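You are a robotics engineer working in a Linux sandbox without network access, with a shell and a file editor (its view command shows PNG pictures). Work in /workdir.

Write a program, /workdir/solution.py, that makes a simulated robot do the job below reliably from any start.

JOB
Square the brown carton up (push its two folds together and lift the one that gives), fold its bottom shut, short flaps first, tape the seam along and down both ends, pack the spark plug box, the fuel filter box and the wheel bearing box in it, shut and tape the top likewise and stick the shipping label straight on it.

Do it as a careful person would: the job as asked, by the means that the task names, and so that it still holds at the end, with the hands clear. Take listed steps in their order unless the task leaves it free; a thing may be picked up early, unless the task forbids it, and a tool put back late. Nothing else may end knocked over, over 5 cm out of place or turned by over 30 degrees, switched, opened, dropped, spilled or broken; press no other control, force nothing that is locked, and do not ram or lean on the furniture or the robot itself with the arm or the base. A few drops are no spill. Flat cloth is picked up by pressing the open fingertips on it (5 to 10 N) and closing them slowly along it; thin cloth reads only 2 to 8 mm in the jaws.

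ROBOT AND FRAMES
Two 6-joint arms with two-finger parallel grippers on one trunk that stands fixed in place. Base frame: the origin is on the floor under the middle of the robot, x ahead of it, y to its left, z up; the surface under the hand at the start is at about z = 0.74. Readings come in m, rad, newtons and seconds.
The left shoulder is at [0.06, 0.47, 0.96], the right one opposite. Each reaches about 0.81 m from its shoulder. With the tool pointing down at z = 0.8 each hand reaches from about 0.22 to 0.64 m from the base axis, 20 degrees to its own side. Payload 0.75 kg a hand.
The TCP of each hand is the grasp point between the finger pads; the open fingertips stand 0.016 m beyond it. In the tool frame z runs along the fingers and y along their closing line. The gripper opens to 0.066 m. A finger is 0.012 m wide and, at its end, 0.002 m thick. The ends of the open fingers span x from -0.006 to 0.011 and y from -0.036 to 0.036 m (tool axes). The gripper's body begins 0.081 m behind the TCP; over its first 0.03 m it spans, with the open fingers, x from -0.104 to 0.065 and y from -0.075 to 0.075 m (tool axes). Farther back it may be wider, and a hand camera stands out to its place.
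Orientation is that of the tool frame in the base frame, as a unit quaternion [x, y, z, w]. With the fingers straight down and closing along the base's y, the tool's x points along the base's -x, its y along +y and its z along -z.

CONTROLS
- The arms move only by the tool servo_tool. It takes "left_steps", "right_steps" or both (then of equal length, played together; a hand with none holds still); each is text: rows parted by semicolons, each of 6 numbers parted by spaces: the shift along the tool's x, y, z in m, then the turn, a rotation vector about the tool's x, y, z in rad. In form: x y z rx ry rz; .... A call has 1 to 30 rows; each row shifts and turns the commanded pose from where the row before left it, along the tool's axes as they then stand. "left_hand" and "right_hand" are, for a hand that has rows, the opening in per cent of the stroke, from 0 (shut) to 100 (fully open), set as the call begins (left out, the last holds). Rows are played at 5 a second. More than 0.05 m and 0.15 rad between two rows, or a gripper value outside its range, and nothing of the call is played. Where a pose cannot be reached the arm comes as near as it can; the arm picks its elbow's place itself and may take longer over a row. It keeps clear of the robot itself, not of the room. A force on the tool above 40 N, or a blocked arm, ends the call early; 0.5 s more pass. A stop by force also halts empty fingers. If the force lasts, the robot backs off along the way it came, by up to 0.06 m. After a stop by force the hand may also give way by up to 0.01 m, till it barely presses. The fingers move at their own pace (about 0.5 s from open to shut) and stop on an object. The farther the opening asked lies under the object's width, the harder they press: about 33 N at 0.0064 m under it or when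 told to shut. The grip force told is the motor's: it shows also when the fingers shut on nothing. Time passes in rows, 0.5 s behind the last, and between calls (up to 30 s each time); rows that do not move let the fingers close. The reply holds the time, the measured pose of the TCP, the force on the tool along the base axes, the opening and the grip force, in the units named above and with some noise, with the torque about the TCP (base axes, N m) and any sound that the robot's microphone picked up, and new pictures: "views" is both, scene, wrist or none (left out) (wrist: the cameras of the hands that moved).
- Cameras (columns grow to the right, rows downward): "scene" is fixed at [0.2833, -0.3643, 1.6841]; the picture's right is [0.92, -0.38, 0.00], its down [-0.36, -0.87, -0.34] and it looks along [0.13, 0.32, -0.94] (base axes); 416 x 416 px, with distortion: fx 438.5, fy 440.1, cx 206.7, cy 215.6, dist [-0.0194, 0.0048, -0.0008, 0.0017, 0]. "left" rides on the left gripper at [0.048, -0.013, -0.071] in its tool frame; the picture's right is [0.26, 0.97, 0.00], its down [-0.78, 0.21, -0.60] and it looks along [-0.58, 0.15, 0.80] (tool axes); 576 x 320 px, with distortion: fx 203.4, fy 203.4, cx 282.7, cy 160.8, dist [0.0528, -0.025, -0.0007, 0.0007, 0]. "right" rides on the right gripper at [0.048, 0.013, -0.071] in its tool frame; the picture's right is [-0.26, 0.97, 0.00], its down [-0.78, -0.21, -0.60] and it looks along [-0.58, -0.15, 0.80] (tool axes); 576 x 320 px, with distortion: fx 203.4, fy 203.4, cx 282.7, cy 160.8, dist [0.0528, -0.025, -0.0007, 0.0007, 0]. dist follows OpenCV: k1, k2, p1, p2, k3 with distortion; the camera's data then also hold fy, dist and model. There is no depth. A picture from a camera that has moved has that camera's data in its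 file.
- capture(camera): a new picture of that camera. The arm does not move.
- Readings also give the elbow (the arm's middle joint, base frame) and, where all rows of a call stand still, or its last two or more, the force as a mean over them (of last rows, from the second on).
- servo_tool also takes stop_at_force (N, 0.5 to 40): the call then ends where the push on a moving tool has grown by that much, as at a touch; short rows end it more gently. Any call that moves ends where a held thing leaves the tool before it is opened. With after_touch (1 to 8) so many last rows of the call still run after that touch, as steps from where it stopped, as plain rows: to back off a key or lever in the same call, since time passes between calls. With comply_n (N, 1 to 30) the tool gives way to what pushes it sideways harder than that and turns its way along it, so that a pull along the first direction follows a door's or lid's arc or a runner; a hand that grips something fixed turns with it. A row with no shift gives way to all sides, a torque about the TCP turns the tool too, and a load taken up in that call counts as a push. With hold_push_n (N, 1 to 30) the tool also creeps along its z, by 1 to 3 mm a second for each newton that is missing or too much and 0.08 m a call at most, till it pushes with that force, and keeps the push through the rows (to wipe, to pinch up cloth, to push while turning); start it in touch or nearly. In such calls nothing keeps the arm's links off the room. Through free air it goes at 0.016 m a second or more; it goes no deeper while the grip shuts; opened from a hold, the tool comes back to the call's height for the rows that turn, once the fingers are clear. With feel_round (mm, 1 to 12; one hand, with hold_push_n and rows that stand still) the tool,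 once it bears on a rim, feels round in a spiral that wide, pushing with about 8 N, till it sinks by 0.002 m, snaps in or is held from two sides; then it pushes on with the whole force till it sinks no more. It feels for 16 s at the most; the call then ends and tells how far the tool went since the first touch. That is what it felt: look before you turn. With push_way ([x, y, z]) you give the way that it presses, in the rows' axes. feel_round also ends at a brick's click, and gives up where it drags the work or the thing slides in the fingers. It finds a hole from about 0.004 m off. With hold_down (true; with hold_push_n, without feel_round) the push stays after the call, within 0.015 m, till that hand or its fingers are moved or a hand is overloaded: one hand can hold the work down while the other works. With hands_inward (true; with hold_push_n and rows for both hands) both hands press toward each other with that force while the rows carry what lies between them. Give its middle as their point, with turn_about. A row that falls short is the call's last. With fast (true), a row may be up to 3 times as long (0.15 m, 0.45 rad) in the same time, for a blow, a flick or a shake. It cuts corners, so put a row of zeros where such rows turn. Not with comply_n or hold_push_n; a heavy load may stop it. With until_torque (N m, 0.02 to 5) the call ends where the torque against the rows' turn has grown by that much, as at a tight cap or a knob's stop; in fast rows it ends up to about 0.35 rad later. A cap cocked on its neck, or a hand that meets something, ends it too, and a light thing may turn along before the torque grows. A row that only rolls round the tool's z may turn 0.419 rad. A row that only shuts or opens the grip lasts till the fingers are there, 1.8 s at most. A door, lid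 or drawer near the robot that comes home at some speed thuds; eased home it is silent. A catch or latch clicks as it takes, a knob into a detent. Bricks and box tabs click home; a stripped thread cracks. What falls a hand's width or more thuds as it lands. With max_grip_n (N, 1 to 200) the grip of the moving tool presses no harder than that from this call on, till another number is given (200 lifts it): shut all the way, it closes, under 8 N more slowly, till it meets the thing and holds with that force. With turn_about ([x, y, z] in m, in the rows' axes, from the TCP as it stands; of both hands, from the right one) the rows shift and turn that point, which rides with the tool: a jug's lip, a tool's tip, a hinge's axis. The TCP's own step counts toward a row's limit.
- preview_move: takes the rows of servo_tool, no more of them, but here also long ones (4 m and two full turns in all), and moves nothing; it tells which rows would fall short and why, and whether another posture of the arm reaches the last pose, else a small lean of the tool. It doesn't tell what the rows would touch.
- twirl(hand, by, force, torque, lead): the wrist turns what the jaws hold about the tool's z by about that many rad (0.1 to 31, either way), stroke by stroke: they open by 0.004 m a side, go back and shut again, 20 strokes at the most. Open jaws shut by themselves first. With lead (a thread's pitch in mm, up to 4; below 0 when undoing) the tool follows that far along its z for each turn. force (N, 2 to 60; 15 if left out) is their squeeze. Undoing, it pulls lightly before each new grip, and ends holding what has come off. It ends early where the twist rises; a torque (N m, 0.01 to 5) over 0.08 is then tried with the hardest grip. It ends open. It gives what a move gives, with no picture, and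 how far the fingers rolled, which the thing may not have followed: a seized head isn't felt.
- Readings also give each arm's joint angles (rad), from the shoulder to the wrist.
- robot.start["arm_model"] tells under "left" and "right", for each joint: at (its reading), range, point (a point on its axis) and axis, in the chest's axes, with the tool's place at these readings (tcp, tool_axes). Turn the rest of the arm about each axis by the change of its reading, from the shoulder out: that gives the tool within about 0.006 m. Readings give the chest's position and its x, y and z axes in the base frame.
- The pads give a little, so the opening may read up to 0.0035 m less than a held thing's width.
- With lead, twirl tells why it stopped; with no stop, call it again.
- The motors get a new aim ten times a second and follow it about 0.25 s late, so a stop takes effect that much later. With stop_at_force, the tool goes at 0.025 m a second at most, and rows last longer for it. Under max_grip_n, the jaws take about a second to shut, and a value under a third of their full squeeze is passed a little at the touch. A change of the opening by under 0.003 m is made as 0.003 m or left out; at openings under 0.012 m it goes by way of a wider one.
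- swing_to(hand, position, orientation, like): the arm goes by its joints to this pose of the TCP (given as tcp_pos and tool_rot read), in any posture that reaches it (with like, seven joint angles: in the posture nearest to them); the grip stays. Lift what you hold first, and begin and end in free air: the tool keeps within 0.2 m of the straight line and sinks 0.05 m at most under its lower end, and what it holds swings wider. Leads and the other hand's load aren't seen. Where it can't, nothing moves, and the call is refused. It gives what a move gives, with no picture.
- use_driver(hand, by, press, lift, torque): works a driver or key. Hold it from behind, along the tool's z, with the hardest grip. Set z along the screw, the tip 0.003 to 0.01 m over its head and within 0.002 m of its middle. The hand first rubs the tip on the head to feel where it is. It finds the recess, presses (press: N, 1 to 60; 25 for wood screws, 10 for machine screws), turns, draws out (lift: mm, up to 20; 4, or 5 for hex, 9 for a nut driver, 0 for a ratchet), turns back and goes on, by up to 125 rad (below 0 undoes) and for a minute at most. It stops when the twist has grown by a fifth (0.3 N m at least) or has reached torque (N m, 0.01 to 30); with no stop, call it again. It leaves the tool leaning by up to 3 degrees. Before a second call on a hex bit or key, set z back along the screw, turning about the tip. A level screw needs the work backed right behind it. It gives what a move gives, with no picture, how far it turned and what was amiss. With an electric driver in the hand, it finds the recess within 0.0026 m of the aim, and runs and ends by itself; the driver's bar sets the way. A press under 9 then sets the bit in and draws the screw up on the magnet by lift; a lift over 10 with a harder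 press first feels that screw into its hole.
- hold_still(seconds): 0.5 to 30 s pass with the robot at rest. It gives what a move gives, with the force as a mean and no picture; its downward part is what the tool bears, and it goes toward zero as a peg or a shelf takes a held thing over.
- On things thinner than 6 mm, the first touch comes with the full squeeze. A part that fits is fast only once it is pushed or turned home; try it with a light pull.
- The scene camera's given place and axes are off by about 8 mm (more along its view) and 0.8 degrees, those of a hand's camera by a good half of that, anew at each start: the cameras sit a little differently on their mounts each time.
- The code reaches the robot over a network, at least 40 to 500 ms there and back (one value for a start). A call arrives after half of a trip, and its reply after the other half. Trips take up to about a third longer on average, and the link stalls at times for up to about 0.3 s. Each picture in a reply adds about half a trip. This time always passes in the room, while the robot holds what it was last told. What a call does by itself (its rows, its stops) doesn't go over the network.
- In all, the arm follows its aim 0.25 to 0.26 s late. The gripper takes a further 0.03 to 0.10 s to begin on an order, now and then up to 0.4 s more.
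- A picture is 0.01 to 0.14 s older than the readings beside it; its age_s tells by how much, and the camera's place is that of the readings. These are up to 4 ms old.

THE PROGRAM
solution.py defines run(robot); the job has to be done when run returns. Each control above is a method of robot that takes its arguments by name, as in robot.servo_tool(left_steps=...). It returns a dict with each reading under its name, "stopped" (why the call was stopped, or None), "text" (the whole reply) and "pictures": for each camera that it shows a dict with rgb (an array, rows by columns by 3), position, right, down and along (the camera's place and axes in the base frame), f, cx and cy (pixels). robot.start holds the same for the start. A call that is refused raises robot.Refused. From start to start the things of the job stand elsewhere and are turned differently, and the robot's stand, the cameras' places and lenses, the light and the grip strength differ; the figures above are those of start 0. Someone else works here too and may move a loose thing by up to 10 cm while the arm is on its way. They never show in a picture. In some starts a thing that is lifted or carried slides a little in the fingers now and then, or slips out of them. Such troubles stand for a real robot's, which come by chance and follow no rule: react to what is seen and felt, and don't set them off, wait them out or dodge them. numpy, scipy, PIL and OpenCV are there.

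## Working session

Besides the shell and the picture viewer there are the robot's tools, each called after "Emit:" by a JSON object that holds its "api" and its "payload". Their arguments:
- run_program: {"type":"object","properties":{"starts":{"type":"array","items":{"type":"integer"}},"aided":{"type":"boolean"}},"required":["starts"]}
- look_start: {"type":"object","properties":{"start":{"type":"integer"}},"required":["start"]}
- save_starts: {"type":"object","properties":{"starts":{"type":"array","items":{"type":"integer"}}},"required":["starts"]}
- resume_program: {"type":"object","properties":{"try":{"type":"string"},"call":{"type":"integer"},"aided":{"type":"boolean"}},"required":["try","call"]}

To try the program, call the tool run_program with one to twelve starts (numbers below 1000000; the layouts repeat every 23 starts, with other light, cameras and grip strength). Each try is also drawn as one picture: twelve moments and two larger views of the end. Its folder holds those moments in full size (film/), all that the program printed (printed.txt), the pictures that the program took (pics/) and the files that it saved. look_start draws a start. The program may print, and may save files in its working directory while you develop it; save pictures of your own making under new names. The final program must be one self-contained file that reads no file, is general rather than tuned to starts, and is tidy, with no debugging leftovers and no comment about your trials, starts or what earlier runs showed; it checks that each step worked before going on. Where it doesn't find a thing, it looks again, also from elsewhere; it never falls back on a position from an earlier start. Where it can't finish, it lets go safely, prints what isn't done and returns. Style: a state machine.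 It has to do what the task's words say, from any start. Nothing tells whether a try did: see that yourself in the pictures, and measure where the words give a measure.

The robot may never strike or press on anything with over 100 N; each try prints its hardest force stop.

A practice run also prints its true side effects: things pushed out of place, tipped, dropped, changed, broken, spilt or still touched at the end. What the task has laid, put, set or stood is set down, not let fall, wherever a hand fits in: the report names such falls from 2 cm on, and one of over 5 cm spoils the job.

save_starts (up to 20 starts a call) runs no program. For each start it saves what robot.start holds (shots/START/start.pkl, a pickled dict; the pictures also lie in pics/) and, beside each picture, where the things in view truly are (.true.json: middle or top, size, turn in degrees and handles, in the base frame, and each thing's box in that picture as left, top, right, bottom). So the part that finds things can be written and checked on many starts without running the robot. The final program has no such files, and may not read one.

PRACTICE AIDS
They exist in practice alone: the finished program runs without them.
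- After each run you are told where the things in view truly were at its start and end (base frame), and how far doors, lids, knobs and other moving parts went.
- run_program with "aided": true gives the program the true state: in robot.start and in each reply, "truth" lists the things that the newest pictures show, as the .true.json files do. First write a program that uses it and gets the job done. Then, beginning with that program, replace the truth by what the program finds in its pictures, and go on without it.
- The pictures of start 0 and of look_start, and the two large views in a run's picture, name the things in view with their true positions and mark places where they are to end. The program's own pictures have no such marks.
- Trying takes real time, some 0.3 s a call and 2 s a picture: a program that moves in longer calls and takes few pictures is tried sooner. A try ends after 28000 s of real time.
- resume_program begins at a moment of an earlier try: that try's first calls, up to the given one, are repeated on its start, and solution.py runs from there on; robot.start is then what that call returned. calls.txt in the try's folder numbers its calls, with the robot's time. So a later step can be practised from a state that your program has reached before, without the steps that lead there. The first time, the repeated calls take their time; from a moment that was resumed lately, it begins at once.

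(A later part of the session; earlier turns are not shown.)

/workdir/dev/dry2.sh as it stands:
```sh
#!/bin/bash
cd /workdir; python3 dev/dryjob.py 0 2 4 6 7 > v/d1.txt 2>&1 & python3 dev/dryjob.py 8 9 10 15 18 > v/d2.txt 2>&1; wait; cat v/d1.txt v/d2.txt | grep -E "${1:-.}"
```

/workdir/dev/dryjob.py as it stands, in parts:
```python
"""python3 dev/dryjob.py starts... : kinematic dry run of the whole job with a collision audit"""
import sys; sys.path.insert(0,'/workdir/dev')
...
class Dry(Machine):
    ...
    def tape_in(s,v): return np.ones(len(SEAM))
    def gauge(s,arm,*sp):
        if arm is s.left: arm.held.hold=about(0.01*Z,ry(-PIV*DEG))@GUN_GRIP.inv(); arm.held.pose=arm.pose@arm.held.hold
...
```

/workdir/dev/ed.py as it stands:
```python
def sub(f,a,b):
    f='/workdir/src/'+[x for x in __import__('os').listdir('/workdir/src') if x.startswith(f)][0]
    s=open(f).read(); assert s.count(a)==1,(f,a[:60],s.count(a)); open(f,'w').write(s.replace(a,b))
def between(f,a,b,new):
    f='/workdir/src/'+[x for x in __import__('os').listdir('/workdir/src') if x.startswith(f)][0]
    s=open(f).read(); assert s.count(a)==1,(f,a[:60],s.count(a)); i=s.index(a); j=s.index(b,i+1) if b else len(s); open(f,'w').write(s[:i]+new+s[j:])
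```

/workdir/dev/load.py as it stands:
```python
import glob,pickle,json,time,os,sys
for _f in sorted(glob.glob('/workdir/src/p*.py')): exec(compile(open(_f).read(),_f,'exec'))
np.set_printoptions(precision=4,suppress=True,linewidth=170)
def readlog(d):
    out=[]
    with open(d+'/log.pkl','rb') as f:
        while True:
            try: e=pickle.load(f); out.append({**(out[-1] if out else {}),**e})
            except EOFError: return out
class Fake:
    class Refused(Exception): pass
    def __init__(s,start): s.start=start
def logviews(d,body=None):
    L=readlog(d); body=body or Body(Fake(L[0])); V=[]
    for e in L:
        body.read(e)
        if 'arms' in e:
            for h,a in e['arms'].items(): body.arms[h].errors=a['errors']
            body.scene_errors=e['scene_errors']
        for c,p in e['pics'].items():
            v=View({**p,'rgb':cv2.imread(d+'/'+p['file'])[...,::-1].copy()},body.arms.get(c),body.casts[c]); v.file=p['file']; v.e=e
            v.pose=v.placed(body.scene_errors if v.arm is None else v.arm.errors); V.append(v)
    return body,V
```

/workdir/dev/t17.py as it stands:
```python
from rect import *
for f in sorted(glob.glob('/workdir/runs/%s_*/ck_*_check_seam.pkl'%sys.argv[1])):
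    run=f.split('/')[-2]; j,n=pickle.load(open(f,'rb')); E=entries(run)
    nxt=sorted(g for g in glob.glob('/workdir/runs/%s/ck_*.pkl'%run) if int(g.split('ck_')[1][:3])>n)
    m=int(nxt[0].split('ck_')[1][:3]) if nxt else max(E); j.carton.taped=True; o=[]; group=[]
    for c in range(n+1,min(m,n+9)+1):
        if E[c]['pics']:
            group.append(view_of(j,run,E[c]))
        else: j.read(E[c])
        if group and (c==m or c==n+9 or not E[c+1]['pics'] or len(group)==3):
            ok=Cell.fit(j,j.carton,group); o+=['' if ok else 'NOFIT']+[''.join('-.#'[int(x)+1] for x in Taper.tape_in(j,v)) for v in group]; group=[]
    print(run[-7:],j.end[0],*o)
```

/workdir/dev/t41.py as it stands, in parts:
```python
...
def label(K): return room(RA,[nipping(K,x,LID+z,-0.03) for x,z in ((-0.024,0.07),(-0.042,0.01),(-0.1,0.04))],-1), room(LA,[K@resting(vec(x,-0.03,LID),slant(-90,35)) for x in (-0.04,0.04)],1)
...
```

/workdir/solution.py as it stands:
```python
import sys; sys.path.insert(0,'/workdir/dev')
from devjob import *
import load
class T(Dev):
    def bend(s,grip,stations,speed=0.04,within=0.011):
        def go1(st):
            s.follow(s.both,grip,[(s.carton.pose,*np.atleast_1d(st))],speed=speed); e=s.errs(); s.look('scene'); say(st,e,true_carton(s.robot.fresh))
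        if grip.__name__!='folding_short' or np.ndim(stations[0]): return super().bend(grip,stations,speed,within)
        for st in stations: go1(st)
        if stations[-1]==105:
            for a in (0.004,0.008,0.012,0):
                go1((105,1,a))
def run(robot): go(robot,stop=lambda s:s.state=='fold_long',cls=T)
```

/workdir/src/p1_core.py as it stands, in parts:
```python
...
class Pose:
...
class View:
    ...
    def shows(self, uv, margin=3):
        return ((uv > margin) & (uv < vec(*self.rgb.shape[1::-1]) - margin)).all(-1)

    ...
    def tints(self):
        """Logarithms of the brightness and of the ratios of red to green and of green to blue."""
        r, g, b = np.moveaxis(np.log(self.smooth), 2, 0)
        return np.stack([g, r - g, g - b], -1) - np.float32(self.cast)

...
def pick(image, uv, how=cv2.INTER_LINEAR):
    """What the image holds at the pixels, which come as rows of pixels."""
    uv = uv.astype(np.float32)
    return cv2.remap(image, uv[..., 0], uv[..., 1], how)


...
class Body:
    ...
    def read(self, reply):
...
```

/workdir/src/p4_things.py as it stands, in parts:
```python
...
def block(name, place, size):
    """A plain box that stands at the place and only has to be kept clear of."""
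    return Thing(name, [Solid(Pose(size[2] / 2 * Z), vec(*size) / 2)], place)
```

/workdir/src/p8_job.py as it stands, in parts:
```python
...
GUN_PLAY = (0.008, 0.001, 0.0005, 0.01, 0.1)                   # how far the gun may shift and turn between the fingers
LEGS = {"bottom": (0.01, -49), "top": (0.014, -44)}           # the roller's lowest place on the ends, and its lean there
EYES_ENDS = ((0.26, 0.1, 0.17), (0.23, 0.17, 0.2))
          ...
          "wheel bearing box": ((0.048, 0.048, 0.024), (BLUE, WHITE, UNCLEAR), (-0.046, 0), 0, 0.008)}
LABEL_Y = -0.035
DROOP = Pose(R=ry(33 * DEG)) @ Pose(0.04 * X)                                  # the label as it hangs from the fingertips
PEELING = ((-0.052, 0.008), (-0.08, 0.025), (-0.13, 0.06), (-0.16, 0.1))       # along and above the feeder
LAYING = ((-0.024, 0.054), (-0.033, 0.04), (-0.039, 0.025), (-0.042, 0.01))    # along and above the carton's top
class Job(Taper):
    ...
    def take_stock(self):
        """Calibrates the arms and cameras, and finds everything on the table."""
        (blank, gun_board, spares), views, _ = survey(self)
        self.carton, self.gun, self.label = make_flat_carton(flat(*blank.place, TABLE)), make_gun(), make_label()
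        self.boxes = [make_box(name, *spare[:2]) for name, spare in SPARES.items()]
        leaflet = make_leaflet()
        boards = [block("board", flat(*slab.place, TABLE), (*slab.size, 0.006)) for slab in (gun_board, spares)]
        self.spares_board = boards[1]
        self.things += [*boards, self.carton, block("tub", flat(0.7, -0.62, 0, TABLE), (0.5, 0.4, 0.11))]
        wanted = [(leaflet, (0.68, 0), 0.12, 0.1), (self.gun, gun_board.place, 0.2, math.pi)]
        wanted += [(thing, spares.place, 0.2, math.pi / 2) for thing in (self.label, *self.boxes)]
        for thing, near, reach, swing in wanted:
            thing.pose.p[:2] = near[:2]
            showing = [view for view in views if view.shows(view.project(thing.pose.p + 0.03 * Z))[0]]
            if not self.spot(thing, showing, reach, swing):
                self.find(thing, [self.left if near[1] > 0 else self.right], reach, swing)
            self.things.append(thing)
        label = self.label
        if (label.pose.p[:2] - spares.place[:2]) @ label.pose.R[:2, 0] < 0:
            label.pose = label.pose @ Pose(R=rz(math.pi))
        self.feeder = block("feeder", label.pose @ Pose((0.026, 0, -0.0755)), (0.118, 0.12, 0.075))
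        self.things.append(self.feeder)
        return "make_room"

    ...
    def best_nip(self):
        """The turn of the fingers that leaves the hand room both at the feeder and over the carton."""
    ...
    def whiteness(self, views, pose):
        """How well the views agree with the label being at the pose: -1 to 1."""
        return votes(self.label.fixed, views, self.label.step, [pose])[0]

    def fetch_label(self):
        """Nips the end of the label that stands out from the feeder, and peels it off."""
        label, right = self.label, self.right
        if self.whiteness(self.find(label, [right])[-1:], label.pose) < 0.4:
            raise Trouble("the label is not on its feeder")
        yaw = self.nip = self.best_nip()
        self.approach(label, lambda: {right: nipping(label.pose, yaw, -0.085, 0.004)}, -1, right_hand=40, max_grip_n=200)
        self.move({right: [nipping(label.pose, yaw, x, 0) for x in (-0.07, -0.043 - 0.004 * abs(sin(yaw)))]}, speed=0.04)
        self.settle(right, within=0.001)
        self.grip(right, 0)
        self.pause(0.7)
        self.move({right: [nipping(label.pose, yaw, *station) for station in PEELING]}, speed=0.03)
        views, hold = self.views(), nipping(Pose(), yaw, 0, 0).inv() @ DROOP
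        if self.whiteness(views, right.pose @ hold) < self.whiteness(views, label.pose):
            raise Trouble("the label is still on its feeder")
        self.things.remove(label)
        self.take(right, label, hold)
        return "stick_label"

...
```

```bash
cd /workdir/dev; python3 - <<'E'
from ed import *
between('p8','''        _, red, yellow = np.moveaxis(pick(view.tints, uv)''','''    def check_seam''','''        tints = pick(view.tints, uv).reshape(len(SEAM), 4, 5, 3).mean(2)      # two patches on the seam, two beside it
        plain = view.shows(uv).reshape(len(SEAM), 4, 5).all(2) & (tints[..., 2] > 0.12)
        card = (tints * plain[..., None])[:, 2:].sum(1) / np.maximum(plain[:, 2:].sum(1), 1)[:, None]
        brighter, redder, _ = (tints[:, :2] - card[:, None]).T
        clear = plain[:, :2].all(1) & plain[:, 2:].any(1) & ((sights * normals).sum(1) > 0.3 * np.linalg.norm(sights, axis=1))
        return clear * np.sign((redder + 0.2 * np.maximum(brighter, 0)).min(0) - 0.045)

''')
E
sed -i 's/for v in group\]/for v in group if v.arm]/' t17.py; python3 t17.py '10[278]' | grep -e "-" | cut -c1-100; cd ..; for s in 26 28; do awk '/== square/{c++} c>=1' runs/108_start$s/log.txt | awk '/== stand_up/{exit} {print}' | sed -E 's/, /,/g' | cut -c1-130; done; grep -B7 -A12 "TROUBLE pack" runs/108_start36/log.txt | sed -E 's/, /,/g; s/Bb90.*//' | cut -c1-120
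```

```text
start12 b  ...############## ---###########...  ...############## ---###########... 
start12 b  ...############## ##-###########...  ...############## ##-###########...
start14 b  ....############# ---##########....  ...############## ---###########... 
start17 b  ...############## #############....  ...###########-#- ##############...
_start7 b  ...############## ##############...  ...############## ###-.-########...
start34 b  ...############## ##############...  ...############## ###-##########... 
start34 t  ...###########--- ##############...  ...###########--- ##############... 
== square bottom call 44 t55
 53 fit flat c ok v3 0.77/208 d3,0.3 [399,6,740] h12.2 TRUE [382,81,742] y-78
 63 exp the carton did not ope: l[-2,-4,-1] F[7,-7,-6] r[-7,13,4] F[-2,1,-5]
TROUBLE square bottom call 63 the carton did not open between the hands ['p7_carton.py",line 143,in square','p1_core.py",line 471,
TRUE [398,4,746] h-77.7 s85.5  rise1/-3
== find_carton bottom call 72 t102
== make_room bottom call 77 t106
== square bottom call 77 t106
 84 fit flat c ok v3 0.78/193 d2,0.7 [400,2,740] h12.7 TRUE [382,76,742] y-77
 102 fit carton ok v3 0.59/803 d13,0.9 [428,42,851] h-0.5 [-11,0,0,0,0] TRUE [430,45,851] h-0.4 s11.0  rise79/-0
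== square bottom call 44 t53
 53 fit flat c ok v3 0.71/188 d3,0.3 [426,15,740] h1.8 TRUE [424,84,742] y-88
 63 exp the carton did not ope: l[-5,-6,-2] F[8,-5,-6] r[-8,12,4] F[-1,-1,-6]
TROUBLE square bottom call 63 the carton did not open between the hands ['p7_carton.py",line 143,in square','p1_core.py",line 471,
TRUE [422,3,746] h-88.2 s85.5  rise1/-3
== find_carton bottom call 72 t99
== make_room bottom call 77 t103
== square bottom call 77 t103
 86 fit flat c ok v3 0.76/178 d3,0.9 [421,8,740] h1.9 TRUE [419,77,742] y-88
 102 fit carton ok v3 0.50/605 d14,0.6 [426,43,852] h-0.1 [-12,0,0,0,0] TRUE [429,39,851] h0.0 s10.5  rise79/-0
 363 fit carton ok v3 0.69/558 d5,0.1 [343,17,792] h23.2 [2,1,2,-60,-62] TRUE [341,16,792] h22.9 s1.8 
== place top call 364 t560
== fetch_box top call 364 t560
 367 fit spark  ok v2 0.74/47 d2,1.4 [355,-303,759] h-93.7 TRUE [350,-306,759] y-92
 374 fit spark  ok v2 0.91/22 d2,0.4 [354,-302,759] h-93.3 TRUE [350,-306,759] y-92
== pack top call 381 t579
  #382 stopped in row 6 (right hand): the held thing left the tool; the commanded pose is now the measured one
TROUBLE pack top call 382 the move was stopped: stopped in row 6 (right hand): the held thing left the tool; the command
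TRUE [341,16,792] h22.9 s1.8 
== fetch_box top call 391 t594
 394 fit spark  NO v2 0.02/42 d30,6.4 [390,-226,759] h-99.7 TRUE [361,-313,759] y-95
 394 fit spark  ok v2 0.54/92 d1,2.7 [364,-310,759] h-95.0 TRUE [361,-313,759] y-95
 401 fit spark  ok v2 0.81/31 d0,0.1 [364,-310,759] h-95.2 TRUE [361,-313,759] y-95
== pack top call 407 t612
 414 fit carton ok v3 0.72/500 d1,0.0 [343,17,792] h23.1 [2,1,1,-60,-64] TRUE [341,16,792] h22.9 s1.8 
 415 gauge [3,-1,-4] [-0.6,-0.0,-0.1] [] TRUE [-1,-2,-2] yaw-0 tilt0
 423 fit carton ok v3 0.72/504 d0,0.0 [343,18,792] h23.2 [2,0,1,-60,-63] TRUE [341,16,792] h22.9 s1.8 
== place top call 424 t632
== fetch_box top call 424 t632
 427 fit fuel f ok v2 0.65/93 d0,0.1 [427,-330,763] h-91.8 TRUE [424,-334,763] y-92
```

```bash
cd /workdir; for r in runs/10[78]_start*; do python3 - $r <<'E'
import sys,re
o=[];end=''
for l in open(sys.argv[1]+'/log.txt'):
    if l.startswith('== check_seam'): end=l.split()[2][0]; o.append(end+':')
    m=re.match(r"  tape (.) \S+ legs \['(\S+?)'",l)
    if m: o.append('%s%d'%(m[1],1+3*len(re.match(r'[#.]*',m[2])[0])))
print(sys.argv[1][14:],*o,end=' | ')
E
done; echo; grep -h " roll \[-0.125, \?0.01, \?-49.0, \?4.5\]" runs/10[78]*/log.txt | sed -E 's/.*T (\[[^]]*\]).*/\1/' | tr -d ' ' | tr '\n' ' '
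```

```text
0 b: l61 r61 t: l97 r40 | 10 b: l58 r61 t: l97 r97 | 14 b: l58 r61 t: l97 r97 | 18 b: l64 r43 t: l97 r97 | 19 b: l58 r61 t: l97 r97 | 4 b: l58 r61 t: l97 r97 | 6 b: l61 r61 t: l97 r97 | 9 b: l61 r61 t: l97 r97 | 24 | 26 b: l55 r61 t: l97 r97 | 28 b: l61 r61 t: l97 r97 | 31 b: l61 r40 t: l97 r97 | 34 b: l13 r40 l7 r43 b: l58 r40 t: l1 r97 l1 r97 | 36 b: l61 r61 t: l97 r97 | 38 b: l61 r58 t: l97 r97 | 39 b: l61 r61 t: l97 r97 | 
[-126,0,8] [-129,-4,9] [-124,-2,11] [-129,0,13] [-128,-2,12] [-129,1,8] [-130,8,1] [-123,-5,9] [-124,2,12] [-127,-4,12] [-125,-4,16] [-120,-4,13] [-120,-4,16] [-129,-3,7] [-127,2,11] [-128,5,5] 
```

```bash
cd /workdir/dev; python3 - <<'E'
from ed import *
sub('p8','LEGS = {"bottom": (0.01, -49), "top": (0.014, -44)}           #','LEGS = {"bottom": (0.006, -49), "top": (0.014, -44)}           #')
sub('p8','''        self.feeder = block("feeder", label.pose @ Pose((0.026, 0, -0.0755)), (0.118, 0.12, 0.075))''','''        self.feeder = block("feeder", label.pose @ FEEDER, (0.118, 0.12, 0.075))''')
sub('p8','''LABEL_Y = -0.035
''','''LABEL_Y = -0.035
FEEDER = Pose((0.026, 0, -0.0755))                                             # its foot, from the label that it offers
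''')
sub('p8','''        yaw = self.nip = self.best_nip()
''','''        self.feeder.pose = label.pose @ FEEDER
        yaw = self.nip = self.best_nip()
''')
E
cat > build.sh <<'E'
#!/bin/bash
cat /workdir/src/p*.py > /workdir/solution.py; cd /workdir; python3 -c "import ast;ast.parse(open('solution.py').read())" && wc solution.py
E
chmod +x build.sh
./dry2.sh 2>&1 | tail -12 | cut -c1-220; ./build.sh; head -30 ../solution.py
```

```text
    seq.append(j.state); j.state=getattr(j,j.state)()
                                 ~~~~~~~~~~~~~~~~~~^^
  File "/workdir/src/p8_job.py", line 298, in fetch_label
    if self.whiteness(self.find(label, [right])[-1:], label.pose) < 0.4:
       ~~~~~~~~~~~~~~^^^^^^^^^^^^^^^^^^^^^^^^^^^^^^^^^^^^^^^^^^^^
  File "/workdir/src/p8_job.py", line 293, in whiteness
    return votes(self.label.fixed, views, self.label.step, [pose])[0]
           ~~~~~^^^^^^^^^^^^^^^^^^^^^^^^^^^^^^^^^^^^^^^^^^^^^^^^^^
  File "/workdir/src/p3_sight.py", line 179, in votes
    total += worth[pick(view.colours, view.project(points).reshape(len(poses), -1, 2), cv2.INTER_NEAREST)].sum(1)
                        ^^^^^^^^^^^^
AttributeError: 'NoneType' object has no attribute 'colours'
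  2155  13402 106936 solution.py
import itertools
import math
from collections import Counter
from contextlib import suppress
from functools import cached_property, lru_cache

import cv2
import numpy as np
from scipy.interpolate import make_interp_spline
from scipy.spatial.distance import cdist
from scipy.spatial.transform import Rotation

DEG = math.pi / 180
X, Y, Z = np.eye(3)
DOWN = np.diag([-1.0, 1.0, -1.0])
TABLE = 0.74
BOARD_TOP = TABLE + 0.006
TIP = 0.016                      # fingertips beyond the TCP
STROKE = 0.066
UNCLEAR, MAT, TAN, RED, GREEN, BLUE, ORANGE, WHITE = range(8)      # colours; MAT is that of the table


class Trouble(Exception):
    """A step did not work out."""


class Lost(Trouble):
    """What the fingers held has left them."""
```

```bash
cd /workdir/dev; grep -n "def fit\|def gauge\|refine\|^class\|def take_aim" dryjob.py | head; python3 - <<'E'
s=open('dryjob.py').read()
i=s.index('    def gauge')
s=s[:i]+"    def whiteness(s,v,p): return 1.0\n"+s[i:]
open('dryjob.py','w').write(s)
E
./dry2.sh 2>&1 | tail -12 | cut -c1-220
```

```text
11:load.refine=lambda t,*a:None
12:class Robot:
14:class Dry(Machine):
25:    def fit(s,t,v): return not (t is s.label and s.state=='fetch_label' and s.right.width==0)
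27:    def gauge(s,arm,*sp):
TypeError: 'NoneType' object is not subscriptable
Traceback (most recent call last):
  File "/workdir/dev/dryjob.py", line 71, in <module>
    j,seq,t=dry(n); print('%d: t%.0f p%d d%d nip%s'%(n,j.t,j.pics,seq.count('make_room')-1,j.nip),end='; ')
            ~~~^^^
  File "/workdir/dev/dryjob.py", line 65, in dry
    seq.append(j.state); j.state=getattr(j,j.state)()
                                 ~~~~~~~~~~~~~~~~~~^^
  File "/workdir/src/p8_job.py", line 343, in stick_label
    if refine(label, views, [], (0.005, 0.005, 0.002, 0.01, 0.15, 0.15), expected @ DROOP.inv() @ Pose(R=DROOP.R), 12.0)[0] > 0.6:
       ~~~~~~~~~~~~~~~~~~~~~~~~~~~~~~~~~~~~~~~~~~~~~~~~~~~~~~~~~~~~~~~~~~~~~~~~~~~~~~~~~~~~~~~~~~~~~~~~~~~~~~~~~~~~~~~~~^^^
TypeError: 'NoneType' object is not subscriptable
```

```bash
cd /workdir/dev; sed -i 's/^load.refine=lambda t,\*a:None/load.refine=lambda t,*a:(0,0)/; s/^    def fit(s,t,v): return not .*/    def fit(s,t,v): return True/' dryjob.py; ./dry2.sh 2>&1 | tail -12 | cut -c1-200
```

```text
packt r:carton -1(10@265); r:bend 38(18); r:table 9(10@265); r:spark p -0(9@269); r:fuel fi -0(8@269); r:wheel b -0(15@269); r:carton* 7(10@258); r:tub* 7(10@258)
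fold_shortt :apart 16(8@292)
fold_longt :apart 15(18@315); r:bend 29(18)
placet r:room 7(18); l:stand 24(8@201); l:tape gu 11(10@201)
fetch_gunt l:board -3(8@36); l:tape gu 7(8@25); l:table -4(9@36); l:room 4(18)
tapet l:stand 16(9@84); :apart 14(8@97); r:bend 40(18)
return_gunt l:board 6(9@129); l:tape gu -5(9@131); l:room 4(18)
fetch_labelt r:stand* 17(8@302); r:stand 18(8@303)
press_labelt l:bend 24(15); l:carton 0(8@364)
finisht l:bend 29(15)
make_roomb l:table 7(15@104); r:table 7(15@104)
check_seamb l:room 7(18)
```

```bash
cd /workdir/dev; ./build.sh
```

```text
  2155  13402 106936 solution.py
```

Emit:
{"api": "run_program", "payload": {"starts": [47,57,59,64,65,53]}}

```text
start 47: the program ran to its end; ended at 938 s after 602 calls; force stops 0; side effects: none; picture: runs/110_start47/film.png
truly, at the start (base frame, m): spark plug box middle [0.282, -0.351, 0.759], turned -91.0 degrees; brown carton inside top [0.346, 0.067, 0.818], turned -93.0 degrees; fuel filter box middle [0.357, -0.377, 0.763], turned -91.0 degrees; wheel bearing box middle [0.363, -0.267, 0.758], turned -91.0 degrees; shipping label middle [0.488, -0.343, 0.821], turned -91.0 degrees; brown carton back wall middle [0.382, -0.085, 0.751], turned to 178.0 degrees (shut 90.0, open 0.0); brown carton front bottom flap middle [0.302, 0.07, 0.742], turned to 0.0 degrees (shut 90.0, open 0.0); brown carton left wall middle [0.392, 0.1, 0.748], turned to 2.0 degrees (shut 90.0, open 0.0); brown carton back bottom flap middle [0.293, -0.08, 0.751], turned to 0.0 degrees (shut 90.0, open 0.0); brown carton left bottom flap middle [0.307, 0.105, 0.748], turned to 0.0 degrees (shut 90.0, open 0.0); brown carton right wall middle [0.38, -0.12, 0.744], turned to 2.0 degrees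 (shut 90.0, open 0.0); brown carton right bottom flap middle [0.295, -0.115, 0.744], turned to -0.0 degrees (shut 90.0, open 0.0); spares board middle [0.408, -0.322, 0.743], turned -91.0 degrees; brown carton front top flap middle [0.479, 0.06, 0.742], turned to 0.0 degrees (shut 90.0, open 0.0); brown carton back top flap middle [0.471, -0.09, 0.751], turned to 0.0 degrees (shut 90.0, open 0.0); brown carton left top flap middle [0.477, 0.095, 0.748], turned to 0.0 degrees (shut 90.0, open 0.0)
truly, at the end (base frame, m): brown carton middle [0.368, 0.123, 0.792], turned 42.0 degrees; shipping label middle [0.446, 0.04, 0.845], turned -46.0 degrees; red tape gun middle [0.439, 0.307, 0.775], turned 4.0 degrees; spares board middle [0.408, -0.322, 0.743], turned -91.0 degrees; label feeder middle [0.514, -0.343, 0.783], turned -91.0 degrees; tape gun board middle [0.45, 0.309, 0.743], turned -85.0 degrees
truly, parts that move: brown carton back wall turns from 90 (shut) to 0 (open) degrees: 178 at the start, 45 to 178 on the way, 90.8 at the end; brown carton front bottom flap turns from 90 (shut) to 0 (open) degrees: 0 at the start, -45 to 90.3 on the way, 90.1 at the end; brown carton left wall turns from 90 (shut) to 0 (open) degrees: 2 at the start, 2 to 135 on the way, 89.2 at the end; brown carton back bottom flap turns from 90 (shut) to 0 (open) degrees: 0 at the start, -41.5 to 90.3 on the way, 90.1 at the end; brown carton left bottom flap turns from 90 (shut) to 0 (open) degrees: 0 at the start, 0 to 152.9 on the way, 89.9 at the end; brown carton right wall turns from 90 (shut) to 0 (open) degrees: 2 at the start, 2 to 135 on the way, 89.2 at the end; brown carton right bottom flap turns from 90 (shut) to 0 (open) degrees: -0 at the start, -0 to 152.4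 on the way, 89.8 at the end; brown carton front top flap turns from 90 (shut) to 0 (open) degrees: 0 at the start, -114.4 to 90.3 on the way, 90.3 at the end
The job is done.

start 57: the program ran to its end; ended at 1169 s after 669 calls; force stops 0; side effects: none; picture: runs/110_start57/film.png
truly, at the start (base frame, m): spark plug box middle [0.305, -0.307, 0.759], turned -86.0 degrees; brown carton inside top [0.359, 0.111, 0.818], turned -83.0 degrees; fuel filter box middle [0.382, -0.327, 0.763], turned -86.0 degrees; wheel bearing box middle [0.379, -0.217, 0.758], turned -86.0 degrees; shipping label middle [0.509, -0.282, 0.821], turned -86.0 degrees; brown carton left bottom flap middle [0.315, 0.141, 0.748], turned to 0.0 degrees (shut 90.0, open 0.0); brown carton front bottom flap middle [0.316, 0.106, 0.742], turned to 0.0 degrees (shut 90.0, open 0.0); brown carton left wall middle [0.399, 0.152, 0.748], turned to 2.0 degrees (shut 90.0, open 0.0); brown carton back bottom flap middle [0.334, -0.043, 0.751], turned to 0.0 degrees (shut 90.0, open 0.0); brown carton back wall middle [0.422, -0.032, 0.751], turned to 178.0 degrees (shut 90.0, open 0.0); brown carton left top flap middle [0.484, 0.162, 0.748], turned to 0.0 degrees (shut 90.0, open 0.0); brown carton front top flap middle [0.492, 0.128, 0.742], turned to 0.0 degrees (shut 90.0, open 0.0); brown carton back top flap middle [0.51, -0.021, 0.751], turned to 0.0 degrees (shut 90.0, open 0.0); spares board middle [0.428, -0.268, 0.743], turned -86.0 degrees; label feeder middle [0.535, -0.28, 0.783], turned -86.0 degrees; red tape gun middle [0.476, 0.36, 0.775], turned -4.0 degrees
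truly, at the end (base frame, m): brown carton middle [0.371, 0.123, 0.792], turned 43.0 degrees; shipping label middle [0.45, 0.043, 0.845], turned -47.0 degrees; red tape gun middle [0.472, 0.357, 0.775], turned -8.0 degrees; tape gun board middle [0.477, 0.359, 0.743], turned -94.0 degrees; spares board middle [0.428, -0.268, 0.743], turned -86.0 degrees; label feeder middle [0.535, -0.28, 0.783], turned -86.0 degrees; washing tub middle [0.62, -0.565, 0.79], turned 180.0 degrees
truly, parts that move: brown carton left bottom flap turns from 90 (shut) to 0 (open) degrees: 0 at the start, 0 to 153.5 on the way, 89.9 at the end; brown carton front bottom flap turns from 90 (shut) to 0 (open) degrees: 0 at the start, -42.5 to 90.3 on the way, 90.1 at the end; brown carton left wall turns from 90 (shut) to 0 (open) degrees: 2 at the start, 2 to 135 on the way, 88.8 at the end; brown carton back bottom flap turns from 90 (shut) to 0 (open) degrees: 0 at the start, -40.8 to 90.3 on the way, 90.1 at the end; brown carton back wall turns from 90 (shut) to 0 (open) degrees: 178 at the start, 45 to 178 on the way, 91.2 at the end; brown carton left top flap turns from 90 (shut) to 0 (open) degrees: 0 at the start, -0.6 to 153.6 on the way, 90 at the end; brown carton front top flap turns from 90 (shut) to 0 (open) degrees: 0 at the start, -112.5 to 90.3 on the way, 90.3 at the end; brown carton back top flap turns from 90 (shut) to 0 (open) degrees: 0 at the start, -113.6 to 90.3 on the way, 90.3 at the end
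In square: the carton did not open between the hands.
The job is done.

start 59: the program ran to its end; ended at 896 s after 625 calls; force stops 0; side effects: none; picture: runs/110_start59/film.png
truly, at the start (base frame, m): spark plug box middle [0.35, -0.306, 0.759], turned -93.0 degrees; brown carton inside top [0.389, 0.096, 0.818], turned -94.0 degrees; fuel filter box middle [0.424, -0.334, 0.763], turned -93.0 degrees; wheel bearing box middle [0.434, -0.224, 0.758], turned -93.0 degrees; shipping label middle [0.555, -0.305, 0.821], turned -93.0 degrees; brown carton front bottom flap middle [0.344, 0.1, 0.742], turned to 0.0 degrees (shut 90.0, open 0.0); brown carton left bottom flap middle [0.351, 0.135, 0.748], turned to 0.0 degrees (shut 90.0, open 0.0); brown carton left wall middle [0.436, 0.128, 0.748], turned to 2.0 degrees (shut 90.0, open 0.0); brown carton back bottom flap middle [0.333, -0.05, 0.751], turned to 0.0 degrees (shut 90.0, open 0.0); brown carton back wall middle [0.421, -0.056, 0.751], turned to 178.0 degrees (shut 90.0, open 0.0); brown carton left top flap middle [0.52, 0.121, 0.748], turned to 0.0 degrees (shut 90.0, open 0.0); brown carton front top flap middle [0.522, 0.086, 0.742], turned to 0.0 degrees (shut 90.0, open 0.0); brown carton back top flap middle [0.51, -0.063, 0.751], turned to 0.0 degrees (shut 90.0, open 0.0); spares board middle [0.476, -0.281, 0.743], turned -93.0 degrees; tape gun board middle [0.581, 0.34, 0.743], turned -84.0 degrees; red tape gun middle [0.579, 0.34, 0.775], turned 6.0 degrees
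truly, at the end (base frame, m): brown carton middle [0.362, 0.123, 0.792], turned 43.0 degrees; shipping label middle [0.444, 0.04, 0.845], turned -45.0 degrees; spares board middle [0.476, -0.281, 0.743], turned -93.0 degrees
truly, parts that move: brown carton front bottom flap turns from 90 (shut) to 0 (open) degrees: 0 at the start, -42.8 to 90.3 on the way, 90.1 at the end; brown carton left bottom flap turns from 90 (shut) to 0 (open) degrees: 0 at the start, 0 to 153.7 on the way, 89.9 at the end; brown carton left wall turns from 90 (shut) to 0 (open) degrees: 2 at the start, 2 to 135 on the way, 88.4 at the end; brown carton back bottom flap turns from 90 (shut) to 0 (open) degrees: 0 at the start, -43.8 to 90.3 on the way, 90 at the end; brown carton back wall turns from 90 (shut) to 0 (open) degrees: 178 at the start, 45 to 178 on the way, 91.6 at the end; brown carton left top flap turns from 90 (shut) to 0 (open) degrees: 0 at the start, 0 to 153.2 on the way, 90 at the end; brown carton front top flap turns from 90 (shut) to 0 (open) degrees: 0 at the start, -114.1 to 90.3 on the way, 90.3 at the end; brown carton back top flap turns from 90 (shut) to 0 (open) degrees: 0 at the start, -114.1 to 90.3 on the way, 90.3 at the end
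The job is done.

start 64: the program ran to its end; ended at 612 s after 409 calls; force stops 4, the hardest at 57 N; side effects: none; picture: runs/110_start64/film.png
truly, at the start (base frame, m): spark plug box middle [0.295, -0.321, 0.759], turned -88.0 degrees; brown carton inside top [0.361, 0.114, 0.818], turned -102.0 degrees; fuel filter box middle [0.371, -0.343, 0.763], turned -88.0 degrees; wheel bearing box middle [0.371, -0.233, 0.758], turned -88.0 degrees; shipping label middle [0.499, -0.302, 0.821], turned -88.0 degrees; brown carton front bottom flap middle [0.318, 0.123, 0.742], turned to 0.0 degrees (shut 90.0, open 0.0); brown carton left bottom flap middle [0.329, 0.157, 0.748], turned to 0.0 degrees (shut 90.0, open 0.0); brown carton back bottom flap middle [0.286, -0.023, 0.751], turned to 0.0 degrees (shut 90.0, open 0.0); brown carton left wall middle [0.412, 0.139, 0.748], turned to 2.0 degrees (shut 90.0, open 0.0); brown carton back wall middle [0.373, -0.042, 0.751], turned to 178.0 degrees (shut 90.0, open 0.0); brown carton front top flap middle [0.492, 0.085, 0.742], turned to 0.0 degrees (shut 90.0, open 0.0); brown carton left top flap middle [0.495, 0.12, 0.748], turned to 0.0 degrees (shut 90.0, open 0.0); brown carton back top flap middle [0.46, -0.061, 0.751], turned to 0.0 degrees (shut 90.0, open 0.0); spares board middle [0.418, -0.286, 0.743], turned -88.0 degrees; label feeder middle [0.525, -0.301, 0.783], turned -88.0 degrees; red tape gun middle [0.501, 0.345, 0.775], turned 2.0 degrees
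truly, at the end (base frame, m): brown carton middle [0.309, 0.094, 0.792], turned 22.0 degrees; spark plug box middle [0.357, 0.044, 0.76], turned -158.0 degrees; brown carton inside top [0.338, 0.023, 0.748], turned 22.0 degrees; fuel filter box middle [0.446, -0.339, 0.763], turned -86.0 degrees; wheel bearing box middle [0.383, -0.241, 0.758], turned -85.0 degrees; shipping label middle [0.459, -0.251, 0.776], turned -25.0 degrees; red tape gun middle [0.495, 0.342, 0.775], turned 1.0 degrees; spares board middle [0.433, -0.292, 0.743], turned -85.0 degrees; tape gun board middle [0.503, 0.344, 0.743], turned -88.0 degrees; label feeder middle [0.542, -0.302, 0.783], turned -84.0 degrees; brown carton front top flap middle [0.296, 0.126, 0.86], turned to -63.5 degrees (shut 90.0, open 0.0); washing tub middle [0.62, -0.565, 0.79], turned 180.0 degrees
truly, parts that move: brown carton front bottom flap turns from 90 (shut) to 0 (open) degrees: 0 at the start, -45.1 to 90.3 on the way, 90.2 at the end; brown carton left bottom flap turns from 90 (shut) to 0 (open) degrees: 0 at the start, -0.2 to 153.7 on the way, 89.9 at the end; brown carton back bottom flap turns from 90 (shut) to 0 (open) degrees: 0 at the start, -42.5 to 90.3 on the way, 90.2 at the end; brown carton left wall turns from 90 (shut) to 0 (open) degrees: 2 at the start, 2 to 135 on the way, 87.7 at the end; brown carton back wall turns from 90 (shut) to 0 (open) degrees: 178 at the start, 45 to 178 on the way, 92.3 at the end; brown carton front top flap turns from 90 (shut) to 0 (open) degrees: 0 at the start, -113.6 to 1.1 on the way, -63.5 at the end; brown carton left top flap turns from 90 (shut) to 0 (open) degrees: 0 at the start, 0 to 0.1 on the way, 0.1 at the end; brown carton back top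 flap turns from 90 (shut) to 0 (open) degrees: 0 at the start, -113.6 to 1.9 on the way, -63.2 at the end
In square: the carton did not open between the hands.
In fetch_box: the move was stopped: stopped in row 5 (right hand): the force on the tool passed its limit at 41 N (the readings are from after the stop); the commanded pose is now the measured one.
In fetch_box: the move was stopped: stopped in row 5 (right hand): the force on the tool passed its limit at 57 N (the readings are from after the stop); the commanded pose is now the measured one.
In fetch_box: the move was stopped: stopped in row 5 (right hand): the force on the tool passed its limit at 47 N (the readings are from after the stop); the commanded pose is now the measured one.
In fetch_box: the move was stopped: stopped in row 5 (right hand): the force on the tool passed its limit at 45 N (the readings are from after the stop); the commanded pose is now the measured one.
Giving up after 4 tries at fetch_box.
Not done: pack the fuel filter box; pack the wheel bearing box; shut and tape its top; stick the label straight on it.

start 65: the program ran to its end; ended at 864 s after 601 calls; force stops 0; side effects: none; picture: runs/110_start65/film.png
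truly, at the start (base frame, m): spark plug box middle [0.305, -0.31, 0.759], turned -91.0 degrees; brown carton inside top [0.347, 0.103, 0.818], turned -86.0 degrees; fuel filter box middle [0.379, -0.336, 0.763], turned -91.0 degrees; wheel bearing box middle [0.386, -0.227, 0.758], turned -91.0 degrees; shipping label middle [0.51, -0.304, 0.821], turned -91.0 degrees; brown carton back bottom flap middle [0.315, -0.05, 0.751], turned to 0.0 degrees (shut 90.0, open 0.0); brown carton back wall middle [0.403, -0.043, 0.751], turned to 178.0 degrees (shut 90.0, open 0.0); brown carton front bottom flap middle [0.303, 0.1, 0.742], turned to 0.0 degrees (shut 90.0, open 0.0); brown carton left bottom flap middle [0.305, 0.135, 0.748], turned to 0.0 degrees (shut 90.0, open 0.0); brown carton left wall middle [0.389, 0.142, 0.748], turned to 2.0 degrees (shut 90.0, open 0.0); brown carton back top flap middle [0.492, -0.036, 0.751], turned to 0.0 degrees (shut 90.0, open 0.0); brown carton front top flap middle [0.48, 0.113, 0.742], turned to 0.0 degrees (shut 90.0, open 0.0); brown carton left top flap middle [0.474, 0.148, 0.748], turned to 0.0 degrees (shut 90.0, open 0.0); spares board middle [0.43, -0.283, 0.743], turned -91.0 degrees; label feeder middle [0.536, -0.305, 0.783], turned -91.0 degrees; carton leaflet middle [0.74, -0.012, 0.873], turned -86.0 degrees
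truly, at the end (base frame, m): brown carton middle [0.369, 0.121, 0.792], turned 43.0 degrees; shipping label middle [0.445, 0.041, 0.845], turned -47.0 degrees; spares board middle [0.43, -0.282, 0.743], turned -91.0 degrees; label feeder middle [0.536, -0.305, 0.783], turned -91.0 degrees; red tape gun middle [0.553, 0.347, 0.775], turned 10.0 degrees
truly, parts that move: brown carton back bottom flap turns from 90 (shut) to 0 (open) degrees: 0 at the start, -42.7 to 90.3 on the way, 90 at the end; brown carton back wall turns from 90 (shut) to 0 (open) degrees: 178 at the start, 45 to 178 on the way, 92.4 at the end; brown carton front bottom flap turns from 90 (shut) to 0 (open) degrees: 0 at the start, -41.9 to 90.3 on the way, 90.1 at the end; brown carton left bottom flap turns from 90 (shut) to 0 (open) degrees: 0 at the start, 0 to 154.5 on the way, 89.9 at the end; brown carton left wall turns from 90 (shut) to 0 (open) degrees: 2 at the start, 2 to 135 on the way, 87.6 at the end; brown carton back top flap turns from 90 (shut) to 0 (open) degrees: 0 at the start, -114.9 to 90.3 on the way, 90.3 at the end; brown carton front top flap turns from 90 (shut) to 0 (open) degrees: 0 at the start, -112.1 to 90.3 on the way, 90.3 at the end; brown carton left top flap turns from 90 (shut) to 0 (open) degrees: 0 at the start, 0 to 152.4 on the way, 90 at the end
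In splay: swing_to was refused: it found no way there; nothing moved.
The job is done.

start 53: the program ran to its end; ended at 376 s after 299 calls; force stops 0; side effects: none; picture: runs/110_start53/film.png
truly, at the start (base frame, m): brown carton middle [0.465, 0.098, 0.742], turned -84.0 degrees; spark plug box middle [0.339, -0.31, 0.759], turned -88.0 degrees; brown carton inside top [0.421, 0.093, 0.819], turned -84.0 degrees; fuel filter box middle [0.415, -0.332, 0.763], turned -88.0 degrees; wheel bearing box middle [0.416, -0.222, 0.758], turned -88.0 degrees; shipping label middle [0.543, -0.292, 0.821], turned -88.0 degrees; spares board middle [0.463, -0.275, 0.743], turned -88.0 degrees; brown carton back bottom flap middle [0.393, -0.06, 0.751], turned to -0.0 degrees (shut 90.0, open 0.0); label feeder middle [0.569, -0.291, 0.783], turned -88.0 degrees; brown carton back wall middle [0.481, -0.051, 0.751], turned to 178.0 degrees (shut 90.0, open 0.0); brown carton left bottom flap middle [0.377, 0.124, 0.749], turned to 0.0 degrees (shut 90.0, open 0.0); brown carton front bottom flap middle [0.377, 0.089, 0.742], turned to 0.0 degrees (shut 90.0, open 0.0); brown carton back top flap middle [0.569, -0.042, 0.751], turned to 0.0 degrees (shut 90.0, open 0.0); brown carton left wall middle [0.462, 0.133, 0.748], turned to 2.0 degrees (shut 90.0, open 0.0); brown carton left top flap middle [0.546, 0.142, 0.748], turned to 0.0 degrees (shut 90.0, open 0.0); brown carton front top flap middle [0.554, 0.107, 0.742], turned to 0.1 degrees (shut 90.0, open 0.0)
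truly, at the end (base frame, m): brown carton middle [0.421, 0.114, 0.851], turned -90.0 degrees; spark plug box middle [0.339, -0.31, 0.759], turned -88.0 degrees; fuel filter box middle [0.415, -0.332, 0.763], turned -88.0 degrees; wheel bearing box middle [0.416, -0.222, 0.758], turned -88.0 degrees; shipping label middle [0.543, -0.292, 0.821], turned -88.0 degrees; spares board middle [0.463, -0.275, 0.743], turned -88.0 degrees
truly, parts that move: brown carton back bottom flap turns from 90 (shut) to 0 (open) degrees: -0 at the start, -0.9 to -0 on the way, -0.2 at the end; brown carton back wall turns from 90 (shut) to 0 (open) degrees: 178 at the start, 45 to 178 on the way, 101.2 at the end; brown carton left bottom flap turns from 90 (shut) to 0 (open) degrees: 0 at the start, 0 to 0 on the way, 0 at the end; brown carton front bottom flap turns from 90 (shut) to 0 (open) degrees: 0 at the start, 0 to 0.5 on the way, 0.5 at the end; brown carton back top flap turns from 90 (shut) to 0 (open) degrees: 0 at the start, 0 to 0 on the way, -0 at the end; brown carton left wall turns from 90 (shut) to 0 (open) degrees: 2 at the start, 2 to 135 on the way, 78.8 at the end; brown carton left top flap turns from 90 (shut) to 0 (open) degrees: 0 at the start, 0 to 0.4 on the way, 0.4 at the end; brown carton front top flap turns from 90 (shut) to 0 (open) degrees: 0.1 at the start, -0 to 0.2 on the way, 0 at the end
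In stand_up: the carton is not where it was seen.
In find_carton: the carton does not lie in any way that can be worked on.
In stand_up: the carton is not where it was seen.
In find_carton: the carton does not lie in any way that can be worked on.
In stand_up: the carton is not where it was seen.
In find_carton: the carton does not lie in any way that can be worked on.
In find_carton: the carton does not lie in any way that can be worked on.
Giving up after 6 tries at find_carton.
Not done: shut and tape its bottom; pack the spark plug box; pack the fuel filter box; pack the wheel bearing box; shut and tape its top; stick the label straight on it.
```

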